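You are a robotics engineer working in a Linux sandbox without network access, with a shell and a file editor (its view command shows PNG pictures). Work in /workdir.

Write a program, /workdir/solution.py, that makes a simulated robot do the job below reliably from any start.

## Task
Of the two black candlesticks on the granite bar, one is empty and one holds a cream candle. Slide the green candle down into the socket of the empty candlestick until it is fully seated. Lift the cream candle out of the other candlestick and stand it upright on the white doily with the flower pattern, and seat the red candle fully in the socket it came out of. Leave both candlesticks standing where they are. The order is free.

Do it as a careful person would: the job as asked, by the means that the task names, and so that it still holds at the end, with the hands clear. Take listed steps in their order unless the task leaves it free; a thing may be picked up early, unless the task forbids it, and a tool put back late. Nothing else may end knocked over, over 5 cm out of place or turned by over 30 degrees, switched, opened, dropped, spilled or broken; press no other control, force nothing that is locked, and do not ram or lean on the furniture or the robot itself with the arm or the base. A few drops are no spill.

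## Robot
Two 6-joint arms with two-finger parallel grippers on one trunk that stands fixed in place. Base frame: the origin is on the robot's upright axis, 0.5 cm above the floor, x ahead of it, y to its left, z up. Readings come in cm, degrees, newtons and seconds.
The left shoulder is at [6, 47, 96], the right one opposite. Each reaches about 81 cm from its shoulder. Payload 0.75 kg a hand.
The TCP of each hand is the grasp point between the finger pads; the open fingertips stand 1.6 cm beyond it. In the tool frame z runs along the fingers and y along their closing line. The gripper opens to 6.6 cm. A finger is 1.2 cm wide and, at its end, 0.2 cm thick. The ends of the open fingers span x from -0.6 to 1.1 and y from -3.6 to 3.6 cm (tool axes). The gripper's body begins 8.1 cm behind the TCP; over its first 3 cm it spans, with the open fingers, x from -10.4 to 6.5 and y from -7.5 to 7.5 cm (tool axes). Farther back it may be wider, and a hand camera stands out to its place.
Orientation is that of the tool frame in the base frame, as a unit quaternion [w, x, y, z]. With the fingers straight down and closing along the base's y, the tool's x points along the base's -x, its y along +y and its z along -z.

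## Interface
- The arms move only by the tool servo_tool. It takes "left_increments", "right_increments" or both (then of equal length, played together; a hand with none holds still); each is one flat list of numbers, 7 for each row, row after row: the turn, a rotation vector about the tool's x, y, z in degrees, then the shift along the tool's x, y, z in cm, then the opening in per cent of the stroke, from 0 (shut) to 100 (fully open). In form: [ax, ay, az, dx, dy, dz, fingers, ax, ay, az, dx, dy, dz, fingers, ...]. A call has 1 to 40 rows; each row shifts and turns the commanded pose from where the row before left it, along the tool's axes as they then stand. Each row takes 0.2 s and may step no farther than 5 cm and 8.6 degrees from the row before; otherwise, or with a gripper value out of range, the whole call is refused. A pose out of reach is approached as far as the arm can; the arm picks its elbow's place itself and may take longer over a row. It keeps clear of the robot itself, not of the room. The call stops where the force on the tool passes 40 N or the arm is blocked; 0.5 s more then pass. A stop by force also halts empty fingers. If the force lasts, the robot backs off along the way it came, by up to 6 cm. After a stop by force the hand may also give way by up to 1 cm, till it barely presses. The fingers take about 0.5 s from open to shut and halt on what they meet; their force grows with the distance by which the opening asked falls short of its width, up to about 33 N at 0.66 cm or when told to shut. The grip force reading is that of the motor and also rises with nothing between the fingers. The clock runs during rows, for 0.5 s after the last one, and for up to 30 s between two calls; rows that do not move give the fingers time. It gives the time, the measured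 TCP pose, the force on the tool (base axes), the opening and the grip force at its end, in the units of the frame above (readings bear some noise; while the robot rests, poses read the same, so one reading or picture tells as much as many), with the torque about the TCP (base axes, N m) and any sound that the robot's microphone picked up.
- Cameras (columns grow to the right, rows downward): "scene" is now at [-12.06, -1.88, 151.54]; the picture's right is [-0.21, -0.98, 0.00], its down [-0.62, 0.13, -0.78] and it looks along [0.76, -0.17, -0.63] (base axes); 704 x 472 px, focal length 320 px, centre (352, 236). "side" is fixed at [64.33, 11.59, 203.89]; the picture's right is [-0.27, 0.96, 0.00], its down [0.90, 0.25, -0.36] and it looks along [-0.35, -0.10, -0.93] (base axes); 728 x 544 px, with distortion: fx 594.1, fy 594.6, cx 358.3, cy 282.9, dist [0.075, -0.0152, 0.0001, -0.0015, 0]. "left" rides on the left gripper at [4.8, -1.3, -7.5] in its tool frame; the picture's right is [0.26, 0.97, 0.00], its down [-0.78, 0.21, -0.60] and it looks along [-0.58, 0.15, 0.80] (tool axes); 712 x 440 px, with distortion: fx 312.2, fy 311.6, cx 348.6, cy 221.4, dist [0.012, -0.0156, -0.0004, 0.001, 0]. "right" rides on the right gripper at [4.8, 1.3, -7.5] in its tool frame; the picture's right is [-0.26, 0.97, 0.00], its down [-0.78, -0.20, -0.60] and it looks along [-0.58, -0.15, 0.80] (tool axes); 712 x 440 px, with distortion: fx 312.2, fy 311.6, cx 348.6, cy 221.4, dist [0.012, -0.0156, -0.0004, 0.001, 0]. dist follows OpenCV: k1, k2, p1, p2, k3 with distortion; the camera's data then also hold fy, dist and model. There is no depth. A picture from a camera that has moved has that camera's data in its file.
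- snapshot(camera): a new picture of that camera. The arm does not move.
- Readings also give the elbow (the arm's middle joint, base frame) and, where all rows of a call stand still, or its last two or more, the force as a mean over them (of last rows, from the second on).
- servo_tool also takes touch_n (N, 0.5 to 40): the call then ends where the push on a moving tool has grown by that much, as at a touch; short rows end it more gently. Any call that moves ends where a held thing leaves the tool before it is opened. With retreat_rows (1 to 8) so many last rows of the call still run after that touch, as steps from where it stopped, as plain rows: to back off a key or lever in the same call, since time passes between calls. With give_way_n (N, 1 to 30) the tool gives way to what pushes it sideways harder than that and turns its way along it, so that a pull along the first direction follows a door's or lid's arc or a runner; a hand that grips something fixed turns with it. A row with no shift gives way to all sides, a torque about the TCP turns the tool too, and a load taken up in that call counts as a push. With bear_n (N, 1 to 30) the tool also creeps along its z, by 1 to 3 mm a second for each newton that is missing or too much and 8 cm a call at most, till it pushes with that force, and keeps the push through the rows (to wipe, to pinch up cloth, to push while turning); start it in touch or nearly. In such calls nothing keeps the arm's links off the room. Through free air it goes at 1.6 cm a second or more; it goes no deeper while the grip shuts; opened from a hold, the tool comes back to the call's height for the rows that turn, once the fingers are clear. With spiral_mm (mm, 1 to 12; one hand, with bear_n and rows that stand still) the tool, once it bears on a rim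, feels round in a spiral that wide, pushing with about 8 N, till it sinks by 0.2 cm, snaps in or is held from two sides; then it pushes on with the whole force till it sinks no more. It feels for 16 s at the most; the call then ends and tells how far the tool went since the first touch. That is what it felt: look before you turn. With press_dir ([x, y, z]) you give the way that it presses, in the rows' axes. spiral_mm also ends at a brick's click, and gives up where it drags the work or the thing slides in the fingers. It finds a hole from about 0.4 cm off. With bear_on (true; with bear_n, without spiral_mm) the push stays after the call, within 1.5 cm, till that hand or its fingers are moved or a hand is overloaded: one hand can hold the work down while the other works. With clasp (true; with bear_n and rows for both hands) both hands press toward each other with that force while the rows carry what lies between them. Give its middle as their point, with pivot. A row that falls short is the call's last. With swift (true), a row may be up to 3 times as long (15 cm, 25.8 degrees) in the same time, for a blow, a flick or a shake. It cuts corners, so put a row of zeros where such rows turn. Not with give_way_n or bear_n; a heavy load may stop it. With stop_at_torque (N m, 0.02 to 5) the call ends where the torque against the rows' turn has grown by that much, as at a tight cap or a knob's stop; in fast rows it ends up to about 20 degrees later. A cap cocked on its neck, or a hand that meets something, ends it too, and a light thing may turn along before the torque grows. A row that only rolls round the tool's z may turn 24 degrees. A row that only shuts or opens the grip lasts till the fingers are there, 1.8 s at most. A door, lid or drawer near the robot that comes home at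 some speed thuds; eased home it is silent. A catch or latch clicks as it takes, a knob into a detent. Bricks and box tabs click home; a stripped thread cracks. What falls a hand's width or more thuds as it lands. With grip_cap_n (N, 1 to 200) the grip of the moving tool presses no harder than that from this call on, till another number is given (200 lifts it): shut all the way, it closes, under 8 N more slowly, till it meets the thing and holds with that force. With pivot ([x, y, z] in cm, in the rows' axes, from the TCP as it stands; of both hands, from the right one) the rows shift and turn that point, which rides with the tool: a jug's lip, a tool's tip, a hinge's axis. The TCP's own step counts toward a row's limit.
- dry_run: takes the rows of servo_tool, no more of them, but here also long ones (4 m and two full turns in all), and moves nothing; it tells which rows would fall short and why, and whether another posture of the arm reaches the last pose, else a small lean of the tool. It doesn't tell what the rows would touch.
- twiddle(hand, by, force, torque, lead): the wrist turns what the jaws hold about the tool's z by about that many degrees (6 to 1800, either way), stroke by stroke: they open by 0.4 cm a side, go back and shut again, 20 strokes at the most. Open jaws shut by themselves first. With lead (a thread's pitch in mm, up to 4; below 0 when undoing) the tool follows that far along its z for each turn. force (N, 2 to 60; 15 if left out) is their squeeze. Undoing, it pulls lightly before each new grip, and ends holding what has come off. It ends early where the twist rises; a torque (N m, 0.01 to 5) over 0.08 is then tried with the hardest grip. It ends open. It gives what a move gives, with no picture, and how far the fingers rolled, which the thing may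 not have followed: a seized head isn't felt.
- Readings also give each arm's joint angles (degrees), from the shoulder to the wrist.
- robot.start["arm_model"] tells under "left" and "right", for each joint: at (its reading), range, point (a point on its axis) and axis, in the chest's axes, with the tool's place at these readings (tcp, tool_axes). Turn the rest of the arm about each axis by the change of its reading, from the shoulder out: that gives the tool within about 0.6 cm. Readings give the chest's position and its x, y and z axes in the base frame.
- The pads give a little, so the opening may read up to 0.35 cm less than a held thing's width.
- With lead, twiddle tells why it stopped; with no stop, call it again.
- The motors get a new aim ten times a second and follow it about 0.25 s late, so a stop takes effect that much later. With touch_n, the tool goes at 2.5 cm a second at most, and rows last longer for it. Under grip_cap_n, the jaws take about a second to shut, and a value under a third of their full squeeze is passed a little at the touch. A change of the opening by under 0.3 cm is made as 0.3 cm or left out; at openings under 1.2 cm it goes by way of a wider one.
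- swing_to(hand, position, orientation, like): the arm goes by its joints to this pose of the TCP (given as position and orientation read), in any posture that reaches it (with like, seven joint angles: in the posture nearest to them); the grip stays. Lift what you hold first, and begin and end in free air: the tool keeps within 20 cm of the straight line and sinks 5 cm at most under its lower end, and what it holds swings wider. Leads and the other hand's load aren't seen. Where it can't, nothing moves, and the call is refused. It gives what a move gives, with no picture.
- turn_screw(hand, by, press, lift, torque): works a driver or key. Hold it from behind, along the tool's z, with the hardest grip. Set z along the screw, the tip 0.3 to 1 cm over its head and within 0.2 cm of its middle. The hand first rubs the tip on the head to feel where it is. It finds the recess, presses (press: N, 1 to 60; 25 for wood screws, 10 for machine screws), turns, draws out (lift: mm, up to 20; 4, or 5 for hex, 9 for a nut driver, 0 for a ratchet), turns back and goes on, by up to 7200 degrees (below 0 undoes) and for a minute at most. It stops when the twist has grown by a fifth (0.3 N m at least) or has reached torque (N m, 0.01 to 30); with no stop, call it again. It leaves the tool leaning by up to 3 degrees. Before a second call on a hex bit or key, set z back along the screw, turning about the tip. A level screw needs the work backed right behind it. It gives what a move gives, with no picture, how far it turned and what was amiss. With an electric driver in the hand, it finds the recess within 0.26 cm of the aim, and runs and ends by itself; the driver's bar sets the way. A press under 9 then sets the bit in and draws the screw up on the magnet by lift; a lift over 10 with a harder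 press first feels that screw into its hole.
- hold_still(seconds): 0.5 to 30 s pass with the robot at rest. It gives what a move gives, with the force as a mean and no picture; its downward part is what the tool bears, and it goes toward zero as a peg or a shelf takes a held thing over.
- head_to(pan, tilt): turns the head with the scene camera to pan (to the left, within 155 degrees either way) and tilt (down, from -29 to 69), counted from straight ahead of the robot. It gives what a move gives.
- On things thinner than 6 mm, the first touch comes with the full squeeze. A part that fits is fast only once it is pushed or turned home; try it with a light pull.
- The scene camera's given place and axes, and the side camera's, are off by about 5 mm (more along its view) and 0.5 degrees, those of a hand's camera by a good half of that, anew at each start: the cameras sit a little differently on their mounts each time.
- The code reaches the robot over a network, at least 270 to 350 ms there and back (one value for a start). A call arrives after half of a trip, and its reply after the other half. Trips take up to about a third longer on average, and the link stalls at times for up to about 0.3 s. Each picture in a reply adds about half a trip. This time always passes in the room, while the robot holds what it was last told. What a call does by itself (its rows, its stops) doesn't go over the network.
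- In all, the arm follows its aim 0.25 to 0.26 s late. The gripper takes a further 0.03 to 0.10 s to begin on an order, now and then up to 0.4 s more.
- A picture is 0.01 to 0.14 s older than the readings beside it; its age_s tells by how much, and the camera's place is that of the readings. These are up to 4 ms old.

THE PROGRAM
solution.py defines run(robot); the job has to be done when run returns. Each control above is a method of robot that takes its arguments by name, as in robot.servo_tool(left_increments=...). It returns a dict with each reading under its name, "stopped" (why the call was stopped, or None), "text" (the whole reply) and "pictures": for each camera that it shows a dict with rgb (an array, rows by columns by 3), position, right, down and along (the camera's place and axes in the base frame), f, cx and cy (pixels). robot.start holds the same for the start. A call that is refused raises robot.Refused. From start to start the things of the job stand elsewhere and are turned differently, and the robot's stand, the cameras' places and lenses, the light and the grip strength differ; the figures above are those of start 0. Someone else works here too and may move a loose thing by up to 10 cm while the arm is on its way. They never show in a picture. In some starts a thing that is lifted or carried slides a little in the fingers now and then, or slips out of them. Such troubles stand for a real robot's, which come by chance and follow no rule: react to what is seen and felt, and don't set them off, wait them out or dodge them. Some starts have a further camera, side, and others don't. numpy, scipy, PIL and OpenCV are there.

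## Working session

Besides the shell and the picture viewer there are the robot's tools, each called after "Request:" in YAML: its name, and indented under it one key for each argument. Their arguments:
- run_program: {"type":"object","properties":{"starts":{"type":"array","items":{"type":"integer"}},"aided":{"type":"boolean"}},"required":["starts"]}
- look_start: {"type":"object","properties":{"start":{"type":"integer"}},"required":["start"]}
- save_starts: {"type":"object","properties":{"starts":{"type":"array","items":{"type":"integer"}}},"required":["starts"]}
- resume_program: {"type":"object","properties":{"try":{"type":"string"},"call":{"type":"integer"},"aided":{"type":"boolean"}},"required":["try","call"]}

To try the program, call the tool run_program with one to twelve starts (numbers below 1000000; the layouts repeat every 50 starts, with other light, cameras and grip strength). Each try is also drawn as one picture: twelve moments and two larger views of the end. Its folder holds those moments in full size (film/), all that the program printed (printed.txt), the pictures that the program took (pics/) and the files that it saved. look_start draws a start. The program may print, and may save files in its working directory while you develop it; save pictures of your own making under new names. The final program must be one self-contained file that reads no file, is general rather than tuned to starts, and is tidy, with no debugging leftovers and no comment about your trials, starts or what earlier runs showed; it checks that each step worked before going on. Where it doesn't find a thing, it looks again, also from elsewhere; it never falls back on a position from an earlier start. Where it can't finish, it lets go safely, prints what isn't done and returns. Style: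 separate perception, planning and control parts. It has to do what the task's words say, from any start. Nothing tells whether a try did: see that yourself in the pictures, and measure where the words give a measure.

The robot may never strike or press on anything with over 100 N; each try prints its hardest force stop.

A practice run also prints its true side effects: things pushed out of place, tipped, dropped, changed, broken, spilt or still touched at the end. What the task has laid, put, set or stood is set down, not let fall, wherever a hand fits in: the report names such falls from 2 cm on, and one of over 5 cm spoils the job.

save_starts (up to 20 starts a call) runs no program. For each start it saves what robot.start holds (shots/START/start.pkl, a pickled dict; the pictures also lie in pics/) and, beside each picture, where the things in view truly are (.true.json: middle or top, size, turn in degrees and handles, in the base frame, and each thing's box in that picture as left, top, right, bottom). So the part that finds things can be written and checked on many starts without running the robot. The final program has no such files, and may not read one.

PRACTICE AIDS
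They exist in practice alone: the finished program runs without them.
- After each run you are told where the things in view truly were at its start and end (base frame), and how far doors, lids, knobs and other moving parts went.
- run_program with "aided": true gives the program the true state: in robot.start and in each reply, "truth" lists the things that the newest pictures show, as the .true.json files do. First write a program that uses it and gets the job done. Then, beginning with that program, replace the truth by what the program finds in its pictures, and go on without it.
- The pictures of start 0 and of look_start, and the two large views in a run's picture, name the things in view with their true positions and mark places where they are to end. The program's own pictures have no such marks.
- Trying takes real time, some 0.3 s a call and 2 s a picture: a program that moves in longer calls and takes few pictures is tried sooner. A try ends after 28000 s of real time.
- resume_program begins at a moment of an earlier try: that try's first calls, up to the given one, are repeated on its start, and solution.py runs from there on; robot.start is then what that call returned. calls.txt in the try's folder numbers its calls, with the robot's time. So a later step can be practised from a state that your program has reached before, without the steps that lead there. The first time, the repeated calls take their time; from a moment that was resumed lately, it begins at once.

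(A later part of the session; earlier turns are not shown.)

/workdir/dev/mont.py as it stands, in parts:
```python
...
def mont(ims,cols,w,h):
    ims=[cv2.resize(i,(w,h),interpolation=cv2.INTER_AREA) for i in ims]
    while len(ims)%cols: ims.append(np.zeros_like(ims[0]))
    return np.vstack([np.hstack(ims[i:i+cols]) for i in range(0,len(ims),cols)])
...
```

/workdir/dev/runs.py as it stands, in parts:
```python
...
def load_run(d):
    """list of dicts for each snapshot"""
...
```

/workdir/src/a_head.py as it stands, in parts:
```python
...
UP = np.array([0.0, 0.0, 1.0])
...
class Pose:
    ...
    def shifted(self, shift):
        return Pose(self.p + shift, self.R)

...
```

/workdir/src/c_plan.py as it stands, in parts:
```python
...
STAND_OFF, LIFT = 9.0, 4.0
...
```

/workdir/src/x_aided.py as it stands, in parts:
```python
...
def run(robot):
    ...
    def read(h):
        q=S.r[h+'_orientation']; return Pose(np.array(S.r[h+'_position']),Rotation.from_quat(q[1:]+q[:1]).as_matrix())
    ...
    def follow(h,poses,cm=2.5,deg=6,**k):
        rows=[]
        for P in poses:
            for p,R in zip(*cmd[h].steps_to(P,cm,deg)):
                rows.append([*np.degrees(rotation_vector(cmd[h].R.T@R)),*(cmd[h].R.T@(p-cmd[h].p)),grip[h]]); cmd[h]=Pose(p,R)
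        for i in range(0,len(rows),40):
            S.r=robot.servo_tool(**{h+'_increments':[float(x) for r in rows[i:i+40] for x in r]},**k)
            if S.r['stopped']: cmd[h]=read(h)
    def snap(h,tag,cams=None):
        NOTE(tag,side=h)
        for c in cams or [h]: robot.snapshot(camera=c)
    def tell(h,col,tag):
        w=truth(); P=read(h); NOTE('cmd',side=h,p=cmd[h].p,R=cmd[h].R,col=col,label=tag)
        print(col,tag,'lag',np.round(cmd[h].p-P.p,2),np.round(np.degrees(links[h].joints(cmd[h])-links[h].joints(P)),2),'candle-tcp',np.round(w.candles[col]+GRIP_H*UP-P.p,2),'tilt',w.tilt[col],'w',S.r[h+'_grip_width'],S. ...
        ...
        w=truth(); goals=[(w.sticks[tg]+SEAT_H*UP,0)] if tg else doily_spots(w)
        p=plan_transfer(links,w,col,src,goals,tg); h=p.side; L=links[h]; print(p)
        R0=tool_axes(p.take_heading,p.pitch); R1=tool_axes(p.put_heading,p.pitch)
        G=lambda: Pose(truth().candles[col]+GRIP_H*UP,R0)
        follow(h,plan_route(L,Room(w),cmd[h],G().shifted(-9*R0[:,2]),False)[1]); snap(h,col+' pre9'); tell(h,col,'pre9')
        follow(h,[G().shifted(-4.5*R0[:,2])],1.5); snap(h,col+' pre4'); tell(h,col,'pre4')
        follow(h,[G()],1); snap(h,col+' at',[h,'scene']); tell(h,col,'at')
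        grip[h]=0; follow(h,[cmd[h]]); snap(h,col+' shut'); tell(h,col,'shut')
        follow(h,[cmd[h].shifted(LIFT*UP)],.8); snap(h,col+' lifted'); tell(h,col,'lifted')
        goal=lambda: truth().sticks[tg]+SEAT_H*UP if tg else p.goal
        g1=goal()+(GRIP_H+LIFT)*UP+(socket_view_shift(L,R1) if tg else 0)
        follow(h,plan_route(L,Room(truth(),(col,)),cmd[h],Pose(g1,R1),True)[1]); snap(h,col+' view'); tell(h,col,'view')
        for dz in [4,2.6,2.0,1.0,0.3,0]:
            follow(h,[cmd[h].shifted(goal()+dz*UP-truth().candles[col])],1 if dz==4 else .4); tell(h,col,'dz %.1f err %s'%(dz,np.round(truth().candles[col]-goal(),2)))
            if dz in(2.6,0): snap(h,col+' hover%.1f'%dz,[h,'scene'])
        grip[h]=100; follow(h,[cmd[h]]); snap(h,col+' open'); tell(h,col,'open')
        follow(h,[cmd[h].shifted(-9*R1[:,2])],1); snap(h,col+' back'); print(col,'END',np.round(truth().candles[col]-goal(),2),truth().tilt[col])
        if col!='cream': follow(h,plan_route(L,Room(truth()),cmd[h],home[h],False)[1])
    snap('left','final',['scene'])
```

View /workdir/dev/m.png

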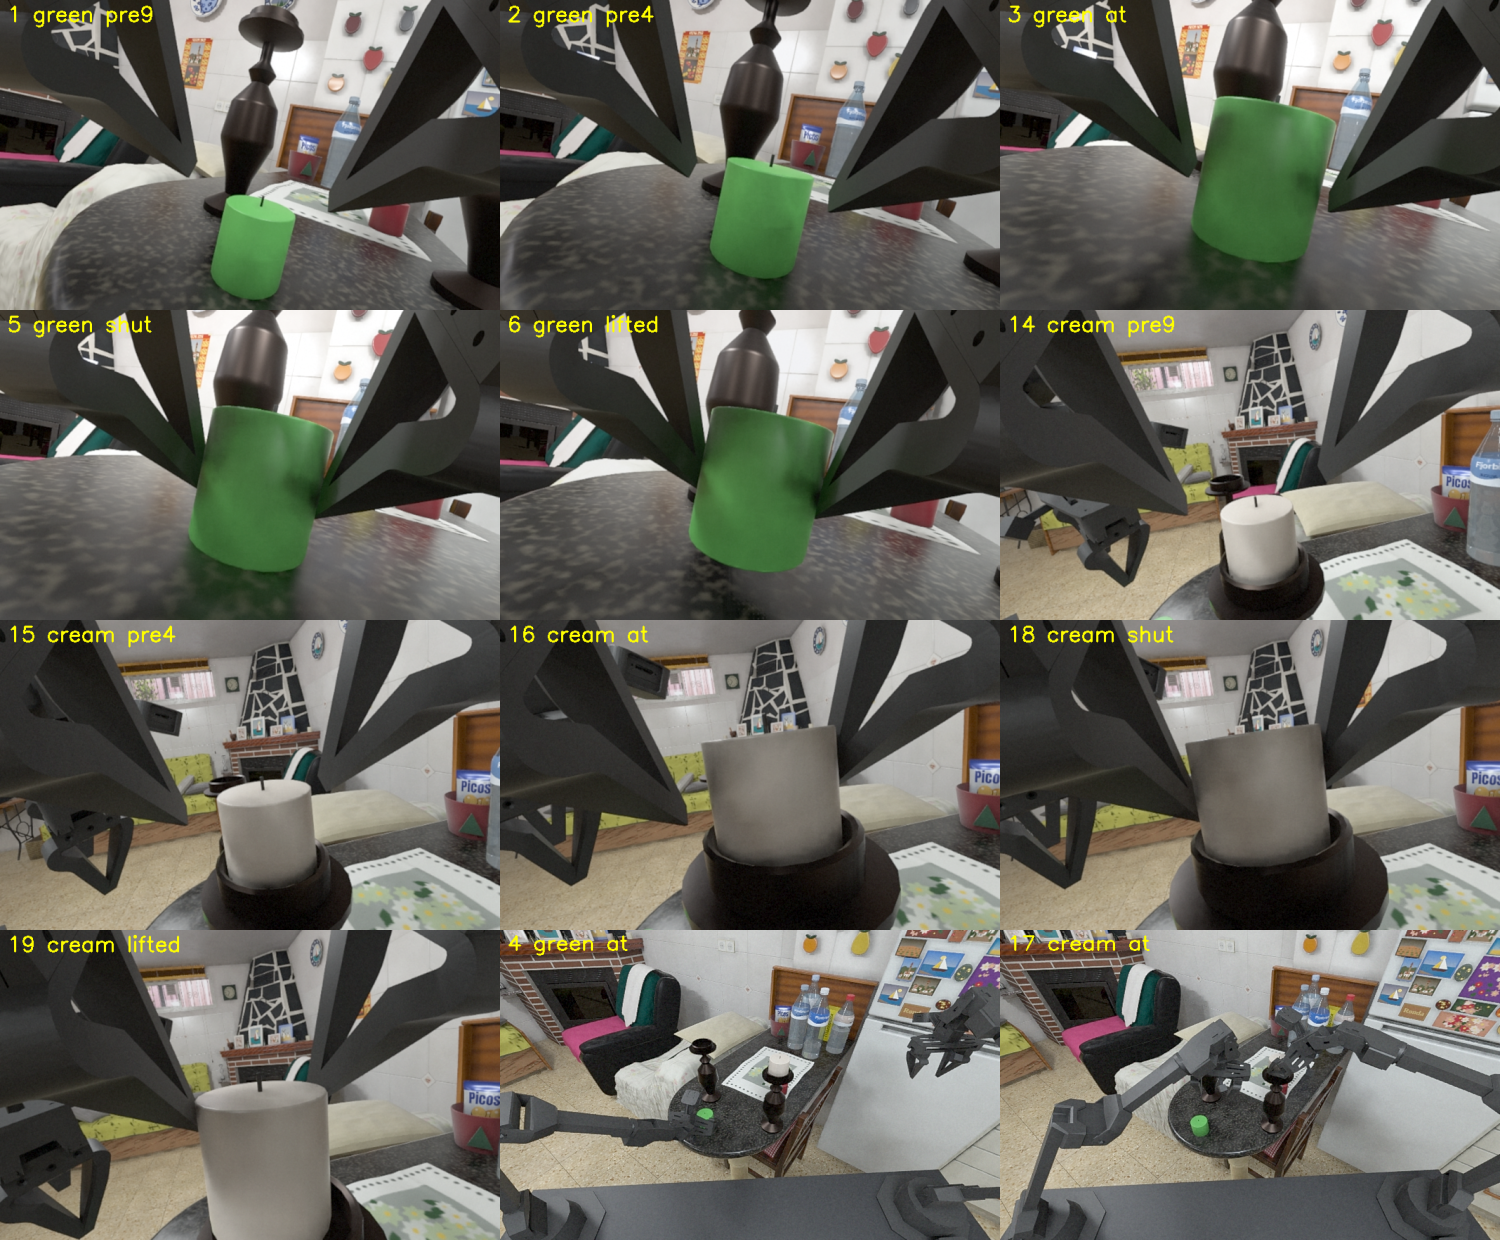

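```bash
cd /workdir; python3 - <<'E'
s=open('src/x_aided.py').read()
s=s.replace("if S.r['stopped']: cmd[h]=read(h)","if S.r['stopped']: cmd[h]=read(h); return")
s=s.replace("        for dz in [4,2.6,2.0,1.0,0.3,0]:\n","        for dz in [4,2.6,2.0,1.0,0.3,0]:\n            if S.r[h+'_grip_width']<4: break\n")
s=s.replace("        follow(h,[cmd[h].shifted(LIFT*UP)],.8); snap(h,col+' lifted'); tell(h,col,'lifted')","        for k in range(4): follow(h,[cmd[h].shifted(1.2*UP)],.6); tell(h,col,'lift%d'%k)\n        snap(h,col+' lifted'); S.r=robot.hold_still(seconds=2); tell(h,col,'held')")
open('src/x_aided.py','w').write(s)
E
cat src/a_head.py src/c_plan.py src/x_aided.py src/z_dev.py > solution.py
```

```text
(no output)
```

Request:
run_program:
  starts: [2,4,7,8]
  aided: true

```text
start 2: the program ran to its end; ended at 167 s after 98 calls; force stops 1, the hardest at 40 N; side effects: candlestick tipped; candle on the floor; candlestick was pushed out of place; picture: runs/005_start2/film.png
truly, at the start (base frame, cm): votive candle middle [45.2, 6.6, 88.9], turned 50.0 degrees; candlestick socket top [57.9, 16.3, 111.3], turned 109.0 degrees; votive candle middle [43.9, -8.9, 114.1], turned -41.0 degrees; lace doily middle [70.3, -16.1, 86.2], its own corners [[45.8, -15.6, 86.2], [76.2, -38.6, 86.3], [93.8, -17.0, 86.2], [63.4, 6.1, 86.2]], 100% lying open; votive candle middle [55.8, -18.0, 88.9], turned -41.0 degrees; candlestick socket top [43.9, -8.9, 111.3], turned -41.0 degrees; village magnet middle [71.0, -59.6, 121.7], turned -131.0 degrees; candlestick middle [43.9, -8.9, 99.4], turned -41.0 degrees
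truly, at the end (base frame, cm): votive candle middle [57.7, 16.3, 114.1], turned 47.0 degrees; candlestick socket top [57.9, 16.3, 111.3], turned 109.0 degrees; votive candle middle [71.2, -20.0, 88.9], turned -29.0 degrees; lace doily middle [69.3, -14.0, 86.2], its own corners [[45.4, -14.8, 86.2], [76.9, -36.0, 86.3], [92.5, -12.9, 86.2], [60.7, 7.9, 86.2]], 99% lying open; votive candle middle [97.2, -0.9, 1.9], turned -135.0 degrees; candlestick socket top [63.2, 4.6, 90.6], turned 74.0 degrees; souvenir magnet middle [65.0, -66.4, 116.9], turned -131.0 degrees; flower magnet middle [55.2, -77.6, 116.2], turned -131.0 degrees; village magnet middle [65.7, -65.6, 126.5], turned -131.0 degrees; village magnet middle [71.0, -59.6, 121.7], turned -131.0 degrees; flower magnet middle [55.4, -77.4, 122.0], turned -131.0 degrees; round magnet middle [60.3, -71.5, 132.0], turned -131.0 degrees; village magnet middle [70.0, -60.5, 130.9], turned -131.0 degrees; village magnet middle [65.0, -66.4, 133.6], turned -131.0 degrees; flower magnet middle [55.2, -77.6, 131.0], turned -131.0 degrees; candlestick middle [57.9, 16.3, 99.4], turned 109.0 degrees
.69] candle-tcp [ 4.39 -0.08 -1.8 ] tilt 0 w 6.59 0.0 F [-11.3, -10.9, 3.0]
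red at lag [0.24 0.09 0.26] [-0.19 -0.03 -0.21 -0.8  -0.31  0.66] candle-tcp [0.24 0.09 0.26] tilt 0 w 6.59 0.0 F [-13.4, -9.8, 4.2]
red shut lag [ 0.13 -0.03  0.21] [-0.11 -0.09 -0.1  -0.3   0.02  0.79] candle-tcp [ 0.13 -0.03  0.21] tilt 1 w 5.29 26.9 F [-11.7, -10.6, 5.9]
red lift0 lag [0.15 0.02 1.43] [-0.12 -1.48 -0.05  0.24 -0.11 -0.01] candle-tcp [0.15 0.02 0.33] tilt 1 w 5.26 26.9 F [-1.2, -2.1, -2.4]
red lift1 lag [0.35 0.21 2.61] [-0.12 -2.38 -0.41 -0.11 -0.1   0.14] candle-tcp [0.15 0.01 0.31] tilt 2 w 5.26 26.5 F [-1.0, -0.7, -9.1]
red lift2 lag [0.37 0.21 2.71] [-0.13 -2.37 -0.54 -0.2  -0.08  0.28] candle-tcp [0.17 0.01 0.41] tilt 2 w 5.26 26.6 F [-2.4, -1.5, -9.7]
red lift3 lag [0.36 0.23 2.61] [-0.07 -2.12 -0.76 -0.16  0.05  0.25] candle-tcp [0.16 0.13 0.41] tilt 2 w 5.26 26.7 F [-2.2, -1.2, -10.1]
red held lag [0.36 0.23 2.61] [-0.07 -2.12 -0.76 -0.16  0.05  0.25] candle-tcp [0.16 0.13 0.41] tilt 2 w 5.26 26.6 F [-1.1, -1.0, -9.7]
red view lag [-0.02 -0.1   0.2 ] [-0.07 -0.4   0.7   1.5  -0.75 -0.65] candle-tcp [ 0.85 -0.12  1.85] tilt 5 w 5.26 26.2 F [5.4, 1.2, 4.2]
red dz 4.0 err [-0.4  -1.6   4.45] lag [-0.29  0.56 -0.18] [ 0.44  0.65 -0.97  0.26  0.41  0.12] candle-tcp [0.58 0.44 1.82] tilt 5 w 5.26 27.0 F [-24.9, -22.8, 0.4]
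red dz 2.6 err [-0.2  -0.8   4.55] lag [-0.43  0.3  -2.07] [0.34 1.04 0.67 0.38 0.3  0.  ] candle-tcp [0.54 0.38 1.88] tilt 7 w 5.29 26.9 F [-20.0, -20.3, 7.3]
red dz 2.0 err [-0.1  -0.2   4.55] lag [ 0.07 -0.57 -4.87] [-0.32  2.45  1.51 -0.14  0.76  0.03] candle-tcp [1.14 0.01 1.73] tilt 10 w 5.29 26.4 F [-14.9, -11.9, 16.4]
   STOPPED stopped in row 9 (right hand): the force on the tool passed its limit at 40 N (the readings are from after the stop); the commanded pose is now the measured one
red dz 1.0 err [-0.1  -0.2   4.55] lag [0. 0. 0.] [0. 0. 0. 0. 0. 0.] candle-tcp [0.75 0.16 1.99] tilt 10 w 5.29 26.8 F [2.2, 4.7, 1.3]
red dz 0.3 err [ 0.1  -0.1   4.55] lag [-0.36  0.14 -4.16] [ 0.27  2.37  0.85 -0.08  0.46  0.41] candle-tcp [0.49 0.4  2.08] tilt 10 w 5.29 26.5 F [3.6, 4.9, 11.6]
red dz 0.0 err [0.2  0.   4.55] lag [-0.8   0.21 -8.56] [ 0.54  5.72  0.26  0.37  1.25 -0.62] candle-tcp [0.35 0.57 2.13] tilt 7 w 5.26 26.7 F [3.3, 8.1, 21.3]
red open lag [-0.54  0.29 -4.35] [ 0.37  3.77 -1.45  2.87  1.08 -4.7 ] candle-tcp [ 8.61  6.85 -2.76] tilt 90 w 6.55 0.2 F [0.4, -1.3, 9.8]
   SOUND ['heard: thud']
red END [ 30.9   -4.7  -91.45] 0

start 4: the program ran to its end; ended at 163 s after 98 calls; force stops 0; side effects: none; picture: runs/005_start4/film.png
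truly, at the start (base frame, cm): votive candle middle [34.4, 0.7, 90.3], turned -140.0 degrees; candlestick socket top [48.4, 4.9, 112.7], turned -93.0 degrees; votive candle middle [35.8, -9.7, 115.5], turned 31.0 degrees; lace doily middle [64.2, -21.3, 87.6], its own corners [[40.1, -16.5, 87.6], [66.0, -44.5, 87.7], [87.2, -26.3, 87.6], [61.3, 1.7, 87.6]], 100% lying open; votive candle middle [49.6, -20.6, 90.4], turned -51.0 degrees; candlestick socket top [35.8, -9.7, 112.7], turned 31.0 degrees; souvenir magnet middle [50.1, -69.9, 118.3], turned -141.0 degrees; village magnet middle [57.2, -64.2, 123.1], turned -141.0 degrees; candlestick middle [35.8, -9.7, 100.9], turned 31.0 degrees; freezer door middle [40.3, -81.6, 139.3], turned to 0.0 degrees (shut 0.0, open 110.0); lid middle [72.8, -45.7, 121.4], turned -91.0 degrees; water bottle middle [72.8, -45.7, 104.7], turned -91.0 degrees
truly, at the end (base frame, cm): votive candle middle [48.3, 5.0, 115.5], turned -107.0 degrees; candlestick socket top [48.4, 4.9, 112.7], turned -93.0 degrees; votive candle middle [66.4, -19.1, 90.4], turned 16.0 degrees; lace doily middle [64.2, -21.3, 87.6], its own corners [[40.1, -16.5, 87.6], [66.0, -44.5, 87.7], [87.2, -26.3, 87.6], [61.3, 1.7, 87.6]], 100% lying open; votive candle middle [35.9, -9.7, 115.5], turned -43.0 degrees; candlestick socket top [35.8, -9.7, 112.7], turned 31.0 degrees; souvenir magnet middle [50.1, -69.9, 118.3], turned -141.0 degrees; village magnet middle [50.9, -69.2, 127.9], turned -141.0 degrees; village magnet middle [57.2, -64.2, 123.1], turned -141.0 degrees; flower magnet middle [38.5, -79.2, 117.6], turned -141.0 degrees; village magnet middle [56.0, -65.0, 132.3], turned -141.0 degrees; village magnet middle [50.1, -69.9, 135.0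], turned -141.0 degrees; village magnet middle [57.7, -63.6, 138.9], turned -141.0 degrees; candlestick middle [35.8, -9.7, 100.9], turned 31.0 degrees; village magnet middle [38.4, -79.3, 141.1], turned -141.0 degrees; flower magnet middle [49.5, -70.2, 145.3], turned -141.0 degrees
truly, parts that move: freezer door turns from 0 (shut) to 110 (open) degrees: 0 at the start, 0 to 0 on the way, 0 at the end
   1.11 -0.55 -0.79] candle-tcp [ 3.58  3.68 -6.07] tilt 0 w 6.56 0.1 F [15.8, 6.0, 0.6]
red pre4 lag [0.03 0.31 0.2 ] [ 0.11 -0.11  0.15  1.44 -0.74 -1.06] candle-tcp [ 1.96  2.12 -3.44] tilt 0 w 6.56 0.1 F [-12.8, -7.0, 0.2]
red at lag [0.03 0.27 0.12] [ 0.06 -0.06  0.26  1.89 -0.86 -1.59] candle-tcp [0.03 0.27 0.12] tilt 0 w 6.56 0.0 F [-12.3, -7.2, 1.6]
red shut lag [0.01 0.18 0.13] [ 0.05 -0.13  0.25  1.3  -0.66 -1.17] candle-tcp [ 0.31 -0.12  0.13] tilt 0 w 5.27 32.5 F [-13.6, -8.7, 0.7]
red lift0 lag [0.12 0.21 1.22] [ 0.01 -1.21 -0.14  0.84 -0.09 -0.59] candle-tcp [ 0.32 -0.09  0.12] tilt 1 w 5.27 33.3 F [-5.9, -2.9, -5.8]
red lift1 lag [0.22 0.24 2.24] [-0.   -2.29 -0.23  0.77 -0.15 -0.46] candle-tcp [ 0.22 -0.16  0.14] tilt 2 w 5.27 33.1 F [-1.3, 0.4, -11.5]
red lift2 lag [0.13 0.19 2.29] [ 0.03 -2.41 -0.17  0.49 -0.09 -0.3 ] candle-tcp [ 0.23 -0.11  0.09] tilt 2 w 5.27 32.7 F [-1.2, -0.1, -11.3]
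red lift3 lag [0.06 0.17 2.35] [-0.01 -2.49 -0.14  0.72 -0.05 -0.52] candle-tcp [ 0.26 -0.13  0.15] tilt 2 w 5.27 32.7 F [-0.1, -1.2, -11.2]
red held lag [0.06 0.17 2.35] [-0.01 -2.49 -0.14  0.72 -0.05 -0.52] candle-tcp [ 0.26 -0.13  0.15] tilt 2 w 5.27 33.2 F [0.1, -0.5, -11.5]
red view lag [-0.72 -0.52  1.85] [-0.24 -1.99 -0.56  0.63  0.44 -0.22] candle-tcp [-0.06  0.17  0.1 ] tilt 2 w 5.27 32.6 F [2.1, -0.3, -9.6]
red dz 4.0 err [-0.6  -0.6   5.45] lag [-0.15  0.11  0.32] [-0.01  0.01 -0.54  0.57  0.15  0.1 ] candle-tcp [-0.09  0.2   0.02] tilt 0 w 5.27 32.8 F [-9.5, -14.5, -18.4]
red dz 2.6 err [0.1  0.3  2.85] lag [-0.19 -0.27  0.02] [-0.36 -0.9   1.22  0.84 -0.6  -0.29] candle-tcp [-0.03  0.12 -0.03] tilt 0 w 5.27 33.1 F [3.2, 3.5, 8.8]
red dz 2.0 err [0.2  0.4  1.45] lag [-0.34 -0.64  0.56] [-0.47 -1.47  0.93  0.79  0.06 -0.34] candle-tcp [ 0.02  0.15 -0.04] tilt 0 w 5.27 33.1 F [9.1, 11.6, 10.5]
red dz 1.0 err [-0.1  -0.1   0.45] lag [-0.3  -0.62  1.18] [-0.42 -1.9   0.69  0.59 -0.51 -0.35] candle-tcp [-0.04  0.07  0.03] tilt 0 w 5.27 32.5 F [9.6, 13.1, 9.5]
red dz 0.3 err [ 0.   -0.1   0.35] lag [-0.33 -0.48  1.13] [-0.34 -1.7   0.52  0.73 -0.47 -0.39] candle-tcp [-0.07  0.11  0.03] tilt 0 w 5.27 33.2 F [9.1, 13.0, 10.2]
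red dz 0.0 err [0.1  0.   0.15] lag [-0.35 -0.44  1.01] [-0.26 -1.55  0.47  0.67 -0.29 -0.26] candle-tcp [0.01 0.15 0.06] tilt 0 w 5.27 32.3 F [10.2, 13.2, 12.6]
red open lag [-0.3  -0.41  1.04] [-0.24 -1.59  0.55  0.53 -0.58 -0.17] candle-tcp [ 0.06  0.18 -0.01] tilt 0 w 6.56 0.1 F [-3.9, -4.5, -5.1]
red END [0.1  0.   0.05] 0

start 7: the program ran to its end; ended at 151 s after 88 calls; force stops 0; side effects: candle was dragged, not carried; picture: runs/005_start7/film.png
truly, at the start (base frame, cm): votive candle middle [29.0, 7.1, 89.0], turned 92.0 degrees; candlestick socket top [56.1, 19.2, 111.4], turned -90.0 degrees; votive candle middle [37.5, -1.8, 114.2], turned 51.0 degrees; lace doily middle [65.6, -12.2, 86.3], its own corners [[41.2, -9.2, 86.3], [69.3, -35.1, 86.4], [88.9, -15.3, 86.3], [60.9, 10.6, 86.3]], 100% lying open; votive candle middle [51.0, -12.6, 89.0], turned -47.0 degrees; candlestick socket top [37.5, -1.8, 111.4], turned 51.0 degrees; round magnet middle [50.2, -66.3, 121.5], turned -137.0 degrees; flower magnet middle [44.5, -71.9, 116.3], turned -137.0 degrees; souvenir magnet middle [55.4, -61.7, 117.0], turned -137.0 degrees; village magnet middle [56.1, -61.0, 126.6], turned -137.0 degrees; round magnet middle [50.1, -66.3, 132.1], turned -137.0 degrees; flower magnet middle [44.5, -71.9, 131.1], turned -137.0 degrees; village magnet middle [62.0, -55.5, 121.8], turned -137.0 degrees; village magnet middle [55.4, -61.7, 133.7], turned -137.0 degrees; village magnet middle [60.9, -56.3, 131.0], turned -137.0 degrees; freezer door middle [46.5, -74.1, 137.9], turned to 0.0 degrees (shut 0.0, open 110.0)
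truly, at the end (base frame, cm): votive candle middle [34.0, 3.9, 89.0], turned 90.0 degrees; candlestick socket top [56.1, 19.2, 111.4], turned -90.0 degrees; votive candle middle [68.3, -15.0, 89.0], turned 23.0 degrees; lace doily middle [65.4, -12.4, 86.3], its own corners [[41.3, -9.2, 86.3], [68.5, -35.3, 86.4], [88.5, -15.9, 86.3], [61.1, 10.4, 86.3]], 100% lying open; votive candle middle [37.6, -1.9, 114.2], turned -52.0 degrees; candlestick socket top [37.5, -1.8, 111.4], turned 51.0 degrees; round magnet middle [50.2, -66.3, 121.5], turned -137.0 degrees; flower magnet middle [44.5, -71.9, 116.3], turned -137.0 degrees; souvenir magnet middle [55.4, -61.7, 117.0], turned -137.0 degrees; village magnet middle [56.1, -61.0, 126.6], turned -137.0 degrees; round magnet middle [50.1, -66.3, 132.1], turned -137.0 degrees; flower magnet middle [44.5, -71.9, 131.1], turned -137.0 degrees; village magnet middle [62.0, -55.5, 121.8], turned -137.0 degrees; village magnet middle [55.4, -61.7, 133.7], turned -137.0 degrees; village magnet middle [60.9, -56.3, 131.0], turned -137.0 degrees; village magnet middle [44.4, -72.0, 139.8], turned -137.0 degrees
truly, parts that move: freezer door turns from 0 (shut) to 110 (open) degrees: 0 at the start, 0 to 0 on the way, 0 at the end
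 0.97  1.27 -0.32 -1.31] candle-tcp [ 2.65  5.5  -6.92] tilt 0 w 6.56 0.1 F [2.5, -0.4, 6.2]
red pre4 lag [0.23 0.2  0.15] [-0.05  0.3  -0.49  0.9  -0.   -0.93] candle-tcp [ 1.73  2.94 -3.09] tilt 0 w 6.56 0.1 F [-12.2, -6.7, 2.5]
red at lag [0.1  0.28 0.11] [ 0.11  0.22 -0.32  1.   -0.12 -1.05] candle-tcp [0.1  0.28 0.11] tilt 0 w 6.56 0.0 F [-11.3, -8.8, 3.0]
red shut lag [0.09 0.07 0.1 ] [-0.01  0.06 -0.22  0.16  0.04  0.09] candle-tcp [ 0.49 -0.03  0.2 ] tilt 0 w 5.29 23.6 F [-3.9, -2.5, 2.9]
red lift0 lag [0.13 0.23 1.25] [ 0.02 -1.05 -0.23  0.73  0.11 -0.49] candle-tcp [ 0.43 -0.07  0.15] tilt 1 w 5.29 24.3 F [-7.6, -3.6, -5.0]
red lift1 lag [0.16 0.27 2.29] [ 0.   -2.12 -0.23  0.8   0.23 -0.48] candle-tcp [ 0.46 -0.03  0.19] tilt 2 w 5.29 24.2 F [-1.0, -0.2, -8.3]
red lift2 lag [0.16 0.29 2.61] [ 0.01 -2.4  -0.27  0.91  0.17 -0.61] candle-tcp [ 0.36 -0.01  0.11] tilt 3 w 5.29 24.0 F [1.4, 0.5, -11.2]
red lift3 lag [0.11 0.21 2.6 ] [ 0.01 -2.49 -0.08  0.91 -0.07 -0.7 ] candle-tcp [ 0.31 -0.09  0.2 ] tilt 3 w 5.29 23.7 F [1.6, 0.0, -10.3]
red held lag [0.1  0.21 2.57] [-0.03 -2.46 -0.03  1.17 -0.05 -0.94] candle-tcp [ 0.4  -0.09  0.17] tilt 3 w 5.29 23.8 F [1.2, 1.0, -10.6]
red view lag [-0.7  -0.61  2.46] [-0.09 -2.39 -0.51  0.37  0.27 -0.14] candle-tcp [ 0.2  -0.02 -0.09] tilt 3 w 5.29 24.2 F [2.1, 1.6, -9.4]
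red dz 4.0 err [-0.8  -0.6   5.85] lag [0.08 0.05 0.4 ] [-0.22  0.34 -1.15  0.54  0.43 -0.18] candle-tcp [ 0.18  0.04 -0.3 ] tilt 2 w 5.29 24.2 F [-10.7, -17.3, -16.7]
red dz 2.6 err [-0.1   0.2   3.05] lag [ 0.23 -0.25  0.03] [-0.58 -0.56  0.98  0.74 -0.92 -0.49] candle-tcp [ 0.23 -0.06 -0.22] tilt 2 w 5.29 23.8 F [0.8, 4.1, 6.9]
red dz 2.0 err [0.2  0.2  1.05] lag [-0.03 -0.54  0.96] [-0.49 -1.51  0.92  0.61 -0.8  -0.43] candle-tcp [ 0.27 -0.05 -0.24] tilt 3 w 5.29 23.9 F [5.6, 10.3, 7.9]
red dz 1.0 err [0.1  0.3  0.15] lag [-0.21 -0.73  1.78] [-0.45 -2.16  0.55  0.63 -0.5  -0.41] candle-tcp [ 0.19 -0.04 -0.27] tilt 3 w 5.29 24.3 F [10.8, 18.1, 11.7]
red dz 0.3 err [0.1  0.1  0.15] lag [-0.2  -0.87  1.93] [-0.56 -2.32  0.47  0.67 -0.28 -0.42] candle-tcp [ 0.2  -0.08 -0.27] tilt 3 w 5.29 24.5 F [12.7, 19.5, 10.5]
red dz 0.0 err [ 0.1  -0.1   0.15] lag [-0.23 -0.79  1.78] [-0.42 -2.26  0.64  0.46 -0.47 -0.25] candle-tcp [ 0.27 -0.1  -0.27] tilt 3 w 5.29 24.3 F [12.7, 20.0, 9.6]
red open lag [-0.21 -0.76  1.78] [-0.46 -2.21  0.6   0.6  -0.52 -0.32] candle-tcp [ 0.29 -0.07 -0.37] tilt 0 w 6.6 0.1 F [12.5, 17.6, 8.9]
red END [ 0.1  -0.1   0.05] 0

start 8: the program ran to its end; ended at 157 s after 88 calls; force stops 1, the hardest at 40 N; side effects: candlestick tipped; candlestick was pushed out of place; picture: runs/005_start8/film.png
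truly, at the start (base frame, cm): votive candle middle [33.1, 12.4, 89.2], turned -146.0 degrees; candlestick socket top [47.8, 12.5, 111.6], turned -16.0 degrees; votive candle middle [38.7, -2.8, 114.4], turned -42.0 degrees; lace doily middle [65.0, -10.4, 86.5], its own corners [[40.5, -9.5, 86.5], [70.6, -33.0, 86.6], [88.5, -11.6, 86.5], [58.5, 11.9, 86.5]], 100% lying open; votive candle middle [50.5, -12.1, 89.2], turned -42.0 degrees; candlestick socket top [38.7, -2.8, 111.6], turned -42.0 degrees; souvenir magnet middle [58.9, -60.6, 117.2], turned -132.0 degrees; village magnet middle [65.0, -53.9, 121.9], turned -132.0 degrees; freezer door middle [51.1, -73.7, 138.1], turned to 0.0 degrees (shut 0.0, open 110.0); candlestick middle [47.8, 12.5, 99.7], turned -16.0 degrees
truly, at the end (base frame, cm): votive candle middle [47.9, 12.6, 114.4], turned -110.0 degrees; candlestick socket top [47.9, 12.7, 111.6], turned -16.0 degrees; votive candle middle [67.8, -13.0, 89.2], turned -56.0 degrees; lace doily middle [64.7, -10.5, 86.5], its own corners [[40.5, -9.7, 86.5], [70.7, -32.8, 86.6], [87.9, -10.9, 86.5], [58.2, 11.5, 86.5]], 100% lying open; votive candle middle [50.0, -13.9, 89.2], turned -53.0 degrees; candlestick socket top [55.3, 7.9, 90.9], turned -93.0 degrees; flower magnet middle [48.9, -71.6, 116.5], turned -132.0 degrees; round magnet middle [54.1, -65.6, 121.6], turned -132.0 degrees; souvenir magnet middle [58.9, -60.6, 117.2], turned -132.0 degrees; village magnet middle [59.6, -59.8, 126.8], turned -132.0 degrees; flower magnet middle [48.9, -71.7, 131.3], turned -132.0 degrees; round magnet middle [54.1, -65.6, 132.3], turned -132.0 degrees; village magnet middle [65.0, -53.9, 121.9], turned -132.0 degrees; village magnet middle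 [58.9, -60.6, 133.8], turned -132.0 degrees; village magnet middle [64.0, -54.8, 131.1], turned -132.0 degrees; freezer door middle [51.1, -73.7, 138.1], turned to 0.0 degrees (shut 0.0, open 110.0)
truly, parts that move: freezer door turns from 0 (shut) to 110 (open) degrees: 0 at the start, 0 to 0 on the way, 0 at the end
5, 4.6]
cream dz 1.0 err [ 0.05 -0.04  0.95] lag [-0.86 -0.62 -4.14] [ 0.04  1.8   3.02  0.51 -1.62 -1.41] candle-tcp [-0.21  1.09 -0.01] tilt 2 w 5.38 21.7 F [5.5, 1.9, 5.3]
cream dz 0.3 err [ 0.05 -0.14  0.35] lag [-0.89 -0.47 -4.15] [ 0.09  2.09  2.43  0.44 -1.07 -1.22] candle-tcp [-0.19  1.1   0.03] tilt 2 w 5.38 21.6 F [4.5, 2.2, 4.5]
cream dz 0.0 err [ 0.05 -0.14  0.05] lag [-0.96 -0.32 -4.17] [ 0.24  2.18  2.24 -0.01 -0.93 -0.76] candle-tcp [-0.22  1.11  0.06] tilt 2 w 5.38 21.7 F [4.2, 0.4, 5.6]
cream open lag [-0.94 -0.35 -4.08] [ 0.21  2.09  2.28  0.09 -0.97 -0.88] candle-tcp [-0.2   0.98 -0.05] tilt 0 w 6.58 0.0 F [-12.3, -5.6, 2.9]
cream END [-0.35 -0.14 -0.15] 0
Transfer(cost=np.float64(10.838268939189131), side='right', pitch=np.float64(0.4537856055185257), take_heading=np.float64(-0.08808421765994912), put_heading=np.float64(1.2579683340835683), goal=array([55.3,  7.9, 90.9]))
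red pre9 lag [-0.53  0.03 -2.47] [ 0.41  2.3   0.24  1.75 -0.41 -0.67] candle-tcp [ 7.53 -0.68 -6.42] tilt 1 w 6.58 0.1 F [-6.4, -14.3, 1.9]
red pre4 lag [-0.36 -0.22 -2.87] [-0.06  2.39  0.67  1.13 -1.02 -0.39] candle-tcp [ 3.67 -0.58 -4.84] tilt 1 w 6.58 0.0 F [-9.9, -12.7, 3.2]
red at lag [-0.75 -0.22 -3.18] [ 0.35  2.41  1.15  0.84 -0.61 -0.1 ] candle-tcp [-0.75 -0.22 -3.18] tilt 1 w 6.58 0.1 F [-11.7, -12.4, 3.0]
red shut lag [-0.85 -0.32 -3.21] [ 0.38  2.25  1.44  0.92 -0.55 -0.1 ] candle-tcp [-0.85 -0.32 -3.21] tilt 1 w 0.0 16.6 F [-8.0, -8.6, 3.8]
red lift0 lag [-0.71 -0.16 -1.74] [ 0.38  0.84  1.19  0.93 -0.46 -0.05] candle-tcp [-0.71 -0.16 -2.94] tilt 1 w 0.0 16.8 F [-3.2, -3.0, -5.4]
red lift1 lag [-0.64 -0.08 -0.79] [ 0.37 -0.13  1.15  0.81 -0.44 -0.07] candle-tcp [-0.64 -0.08 -3.19] tilt 1 w 0.0 16.1 F [-0.4, -2.6, -9.3]
red lift2 lag [-0.53  0.05 -0.83] [ 0.37  0.17  0.61  1.18 -0.34 -0.55] candle-tcp [-0.53  0.05 -4.43] tilt 1 w 0.0 16.6 F [-0.5, -1.9, -9.4]
red lift3 lag [-0.55  0.   -0.83] [ 0.32  0.    0.84  1.15 -0.47 -0.44] candle-tcp [-0.55  0.   -5.63] tilt 1 w 0.0 17.2 F [0.1, -1.8, -10.2]
red held lag [-0.55  0.   -0.83] [ 0.37  0.09  0.74  1.19 -0.26 -0.43] candle-tcp [-0.55  0.   -5.63] tilt 1 w 0.0 16.2 F [0.7, -1.4, -10.4]
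red view lag [-0.23 -0.18 -3.84] [-0.12  0.77  4.35  1.73 -0.76 -2.6 ] candle-tcp [-11.13 -14.91 -12.29] tilt 1 w 0.0 16.8 F [-29.4, -15.6, -4.0]
red open lag [-0.29 -0.23 -3.91] [ 0.   -0.02  5.85  1.56 -1.48 -2.75] candle-tcp [-11.19 -14.96 -12.36] tilt 1 w 6.6 0.1 F [-31.1, -16.3, -4.4]
red END [ -5.3  -21.8   -4.45] 1
```

```bash
cd /workdir; for s in 7 8 2; do echo == $s; grep -v Transfer runs/005_start$s/printed.txt | sed 's/ F \[.*//; s/  */ /g' | cut -c1-170 | awk -v s=$s '(s==7&&NR<=13)||(s==8&&NR>=16&&NR<=32)||(s==2&&NR>=9&&NR<=29)'; done
```

```text
== 7
green pre9 lag [-0.13 -0.18 -0.3 ] [-0.04 0.44 0.07 0.32 -0.63 -0.28] candle-tcp [ 5.28 -4.12 -6.32] tilt 0 w 6.6 0.0
green pre4 lag [ 0.16 -0.32 -0.3 ] [ 0.48 0.77 -0.51 -0.04 -0.97 -0.08] candle-tcp [ 3.36 -2.69 -3.31] tilt 0 w 6.6 0.1
green at lag [ 0.12 0.54 -2.91] [ 0.67 3.24 0.37 -0.24 -0.76 0.43] candle-tcp [ 3.72 -2.56 -2.91] tilt 0 w 6.56 0.1
green shut lag [-0.09 0.14 -0.27] [ 0.13 0.04 0.32 -0.11 -0.45 -0.15] candle-tcp [ 4.41 -2.66 -0.27] tilt 0 w 0.0 17.6
green lift0 lag [ 0.08 -0.22 1.36] [ 0.04 -1.59 -0.29 -0.82 -0.01 0.62] candle-tcp [ 4.58 -3.02 0.16] tilt 0 w 0.0 18.3
green lift1 lag [ 0.19 -0.48 1.8 ] [ 0.08 -1.75 -0.81 -0.82 -0.04 0.49] candle-tcp [ 4.69 -3.28 -0.6 ] tilt 0 w 0.0 18.4
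green lift2 lag [ 0.05 -0.4 1.87] [-0.1 -1.94 -0.69 -0.93 0.14 0.48] candle-tcp [ 4.55 -3.2 -1.73] tilt 0 w 0.0 18.0
green lift3 lag [ 0.04 -0.38 1.87] [-0.1 -1.88 -0.75 -0.88 0.17 0.42] candle-tcp [ 4.54 -3.18 -2.93] tilt 0 w 0.0 17.3
green held lag [ 0.04 -0.38 1.87] [-0.08 -1.89 -0.74 -0.92 0.12 0.58] candle-tcp [ 4.54 -3.18 -2.93] tilt 0 w 0.0 17.7
green view lag [0.35 0.13 0.08] [ 0.51 0.42 -0.49 -0.83 -0.22 0.44] candle-tcp [-21.02 -24.15 -29.07] tilt 0 w 0.0 18.2
green open lag [0.28 0.17 0.04] [ 0.49 0.3 -0.32 -0.69 -0.16 0.4 ] candle-tcp [-21.09 -24.11 -29.11] tilt 0 w 6.58 0.0
green END [-22.1 -15.3 -25.15] 0
cream pre9 lag [0.13 0.07 0.34] [-0.67 -0.02 -0.26 1.67 -0.51 -1.07] candle-tcp [ 3.95 5.56 -5.68] tilt 0 w 6.6 0.1
== 8
green dz 0.0 err [0. 0.1 0.05] lag [-0.56 0.39 2. ] [ 0.05 -2.2 0.2 -0.29 -0.41 -0.02] candle-tcp [-0.18 -0.68 0.75] tilt 2 w 5.34 23.0
green open lag [-0.53 0.41 1.98] [ 0.09 -2.16 0.16 -0.3 -0.38 -0.02] candle-tcp [-0.15 -0.76 0.73] tilt 0 w 6.6 0.0
green END [0. 0. 0.05] 0
cream pre9 lag [0.16 0.2 0.53] [-0.46 0.29 -0.95 1.24 -0.23 -0.72] candle-tcp [ 4.14 5.58 -5.49] tilt 0 w 6.6 0.1
cream pre4 lag [0.18 0.14 0.42] [-0.46 0.12 -0.55 1.24 -0.44 -0.67] candle-tcp [ 2.17 2.83 -2.59] tilt 0 w 6.6 0.1
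cream at lag [0.35 0.22 0.09] [-0.46 0.63 -0.85 1.08 -0.14 -0.6 ] candle-tcp [0.35 0.22 0.09] tilt 0 w 6.6 0.1
cream shut lag [0.27 0.03 0.11] [-0.56 0.2 -0.3 1.26 -0.28 -0.92] candle-tcp [0.37 0.13 0.11] tilt 0 w 5.42 22.7
cream lift0 lag [0.2 0.02 0.72] [-0.46 0.01 -0.94 1.04 0.01 -0.54] candle-tcp [0.3 0.12 0.12] tilt 1 w 5.42 22.9
cream lift1 lag [ 0.17 -0.03 0.74] [-0.44 -0.12 -0.77 0.93 -0.13 -0.45] candle-tcp [0.37 0.17 0.04] tilt 1 w 5.42 22.8
cream lift2 lag [ 0.16 -0.02 0.56] [-0.43 -0.21 -0.28 0.92 -0.57 -0.44] candle-tcp [0.36 0.08 0.06] tilt 1 w 5.42 22.9
cream lift3 lag [ 0.08 -0.13 0.54] [-0.49 -0.45 0.05 1.08 -0.58 -0.42] candle-tcp [0.38 0.07 0.14] tilt 1 w 5.42 22.8
cream held lag [ 0.07 -0.13 0.51] [-0.48 -0.49 0.16 1.07 -0.66 -0.4 ] candle-tcp [0.37 0.07 0.11] tilt 1 w 5.42 23.2
 STOPPED stopped in row 17 (right hand): the force on the tool passed its limit at 40 N (the readings are from after the stop); the commanded pose is now the measured one
cream view lag [0. 0. 0.] [0. 0. 0. 0. 0. 0.] candle-tcp [0.16 0.46 0.13] tilt 4 w 5.38 21.9
cream dz 4.0 err [0.05 0.76 7.25] lag [-0.24 -0.31 -3.39] [-0.09 1.77 1.79 0.09 -0.77 -0.99] candle-tcp [-0.03 0.91 -0.01] tilt 2 w 5.38 21.8
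cream dz 2.6 err [0.25 0.36 3.45] lag [-0.59 -0.64 -4.25] [-0.1 1.94 2.88 0.23 -1.55 -1.2 ] candle-tcp [-0.14 0.94 -0.02] tilt 2 w 5.38 21.3
cream dz 2.0 err [0.15 0.16 1.95] lag [-0.81 -0.73 -4.16] [-0.11 1.63 3.34 0.81 -1.63 -1.89] candle-tcp [-0.21 1.01 0.02] tilt 2 w 5.38 21.7
== 2
green held lag [ 0.04 -0.3 2.74] [-0.07 -2.68 -0.26 -0.31 -0.19 0.12] candle-tcp [0.74 0.7 0.14] tilt 2 w 5.29 27.3
green view lag [0.32 0.04 0.36] [ 0.33 0.66 -1.45 -0.54 0.56 0.26] candle-tcp [0.41 0.04 0.41] tilt 2 w 5.29 26.3
green dz 4.0 err [0.4 0.2 3.85] lag [-0.07 -0.08 0.32] [ 0.04 -0.19 -0.06 -0.49 -0.27 0.08] candle-tcp [0.42 0.12 0.22] tilt 1 w 5.29 27.0
green dz 2.6 err [ 0.5 -0.4 1.45] lag [-0.62 0.28 1.49] [ 0.09 -1.84 0.68 -0.61 -0.31 0.06] candle-tcp [0.37 0.08 0.24] tilt 1 w 5.29 26.9
green dz 2.0 err [ 0.3 -0.2 1.45] lag [-0.84 0.53 2.04] [ 0.17 -2.51 0.79 -0.55 -0.11 0.03] candle-tcp [0.45 0.13 0.24] tilt 1 w 5.29 26.4
green dz 1.0 err [-0.1 0. 0.65] lag [-0.66 0.47 2.37] [ 0.21 -2.43 0.38 -0.56 -0.55 0.19] candle-tcp [0.43 0.07 0.22] tilt 2 w 5.29 26.8
green dz 0.3 err [-0.1 0. 0.35] lag [-0.6 0.43 2.4 ] [ 0.22 -2.2 -0.07 -0.61 -0.23 0.23] candle-tcp [0.39 0.13 0.3 ] tilt 2 w 5.29 26.6
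green dz 0.0 err [-0.1 0. 0.25] lag [-0.53 0.45 2.08] [ 0.3 -2.17 0.43 -0.71 -0.62 0.3 ] candle-tcp [0.46 0.05 0.23] tilt 2 w 5.29 26.5
green open lag [-0.52 0.47 2.09] [ 0.27 -2.21 0.52 -0.52 -0.73 0.22] candle-tcp [0.37 0.07 0.04] tilt 0 w 6.59 0.0
green END [-0.2 0. 0.05] 0
cream pre9 lag [0.15 0.24 0.28] [-0.33 0.18 -0.21 1.34 -0.9 -0.98] candle-tcp [ 5.41 5.53 -4.75] tilt 0 w 6.59 0.1
cream pre4 lag [ 0.33 -0.01 0.3 ] [-0.45 0.06 -0.1 0.65 -0.93 -0.5 ] candle-tcp [ 2.96 2.63 -2.22] tilt 0 w 6.59 0.1
cream at lag [0.41 0.06 0.43] [-0.41 0.28 -0.63 0.66 -0.62 -0.51] candle-tcp [0.41 0.16 0.43] tilt 0 w 6.59 0.1
cream shut lag [0.22 0.17 0.39] [-0.28 0.2 -0.5 1.08 -0.6 -0.59] candle-tcp [-0.08 0.57 0.49] tilt 1 w 5.26 27.4
cream lift0 lag [0.05 0.08 0.61] [-0.28 -0.09 -0.6 1.34 -0.14 -0.8 ] candle-tcp [-0.05 0.58 0.41] tilt 1 w 5.26 27.0
cream lift1 lag [0.11 0.05 0.63] [-0.24 -0.07 -0.61 0.81 -0.26 -0.47] candle-tcp [-0.09 0.55 0.43] tilt 1 w 5.26 27.1
cream lift2 lag [0.1 0.07 0.63] [-0.23 0.02 -0.78 0.81 -0.09 -0.43] candle-tcp [-0.1 0.57 0.43] tilt 1 w 5.26 26.5
cream lift3 lag [0.08 0.05 0.57] [-0.23 -0.02 -0.61 0.78 -0.21 -0.38] candle-tcp [-0.12 0.65 0.47] tilt 1 w 5.26 26.7
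cream held lag [0.08 0.05 0.55] [-0.23 -0.03 -0.56 0.78 -0.25 -0.38] candle-tcp [-0.12 0.65 0.45] tilt 1 w 5.26 27.3
cream view lag [ 0.24 -0.26 0.54] [-0.3 -0.36 0.19 0.98 -0.51 -0.95] candle-tcp [ 0.46 -0.55 0.49] tilt 3 w 5.29 26.9
cream dz 4.0 err [ 0.22 -0.29 3.95] lag [-0. 0.01 0.54] [ 0.01 -0.84 1.07 1.03 -0.92 -0.99] candle-tcp [ 0.44 -0.58 0.44] tilt 3 w 5.29 27.0
```

```bash
cd /workdir; python3 - <<'E'
import sys; sys.path.insert(0,'dev')
from runs import *; from mont import mont
ims=[]
def add(d,tags):
    log,S=load_run(d)
    for s in S:
        if (s['tag'],s['cam']=='scene') in tags:
            im=cv2.imread(s['file']); im=(255*(im/255.)**.7).astype(np.uint8)
            if s['cam']!='scene': im=im[::-1,::-1].copy()
            cv2.putText(im,d[-7:]+' '+s['tag'],(10,30),0,1,(0,255,255),2); ims.append(im)
add('runs/005_start7',[('green pre9',0),('green pre4',0),('green at',0)])
add('runs/005_start8',[('cream lifted',0),('cream view',0),('cream hover2.6',1)])
add('runs/005_start4',[('green view',0),('green hover2.6',0),('green hover0.0',0),('red view',0),('red hover2.6',0),('red hover2.6',1)])
add('runs/005_start2',[('green view',0),('green hover2.6',0),('red view',0)])
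cv2.imwrite('dev/m.png',mont(ims,3,500,310))
E
grep Transfer runs/005_start8/printed.txt
```

```text
Transfer(cost=np.float64(0.03450322099069868), side='left', pitch=np.float64(0.8726646259971648), take_heading=np.float64(-1.3252396550181262), put_heading=np.float64(-0.6900135298753567), goal=array([ 47.8,  12.5, 111.6]))
Transfer(cost=np.float64(0.24708667999562212), side='right', pitch=np.float64(0.7330382858376184), take_heading=np.float64(0.9338429600029629), put_heading=np.float64(0.5022791373196758), goal=array([ 68.15289135, -12.86155969,  86.6       ]))
Transfer(cost=np.float64(10.838268939189131), side='right', pitch=np.float64(0.4537856055185257), take_heading=np.float64(-0.08808421765994912), put_heading=np.float64(1.2579683340835683), goal=array([55.3,  7.9, 90.9]))
```

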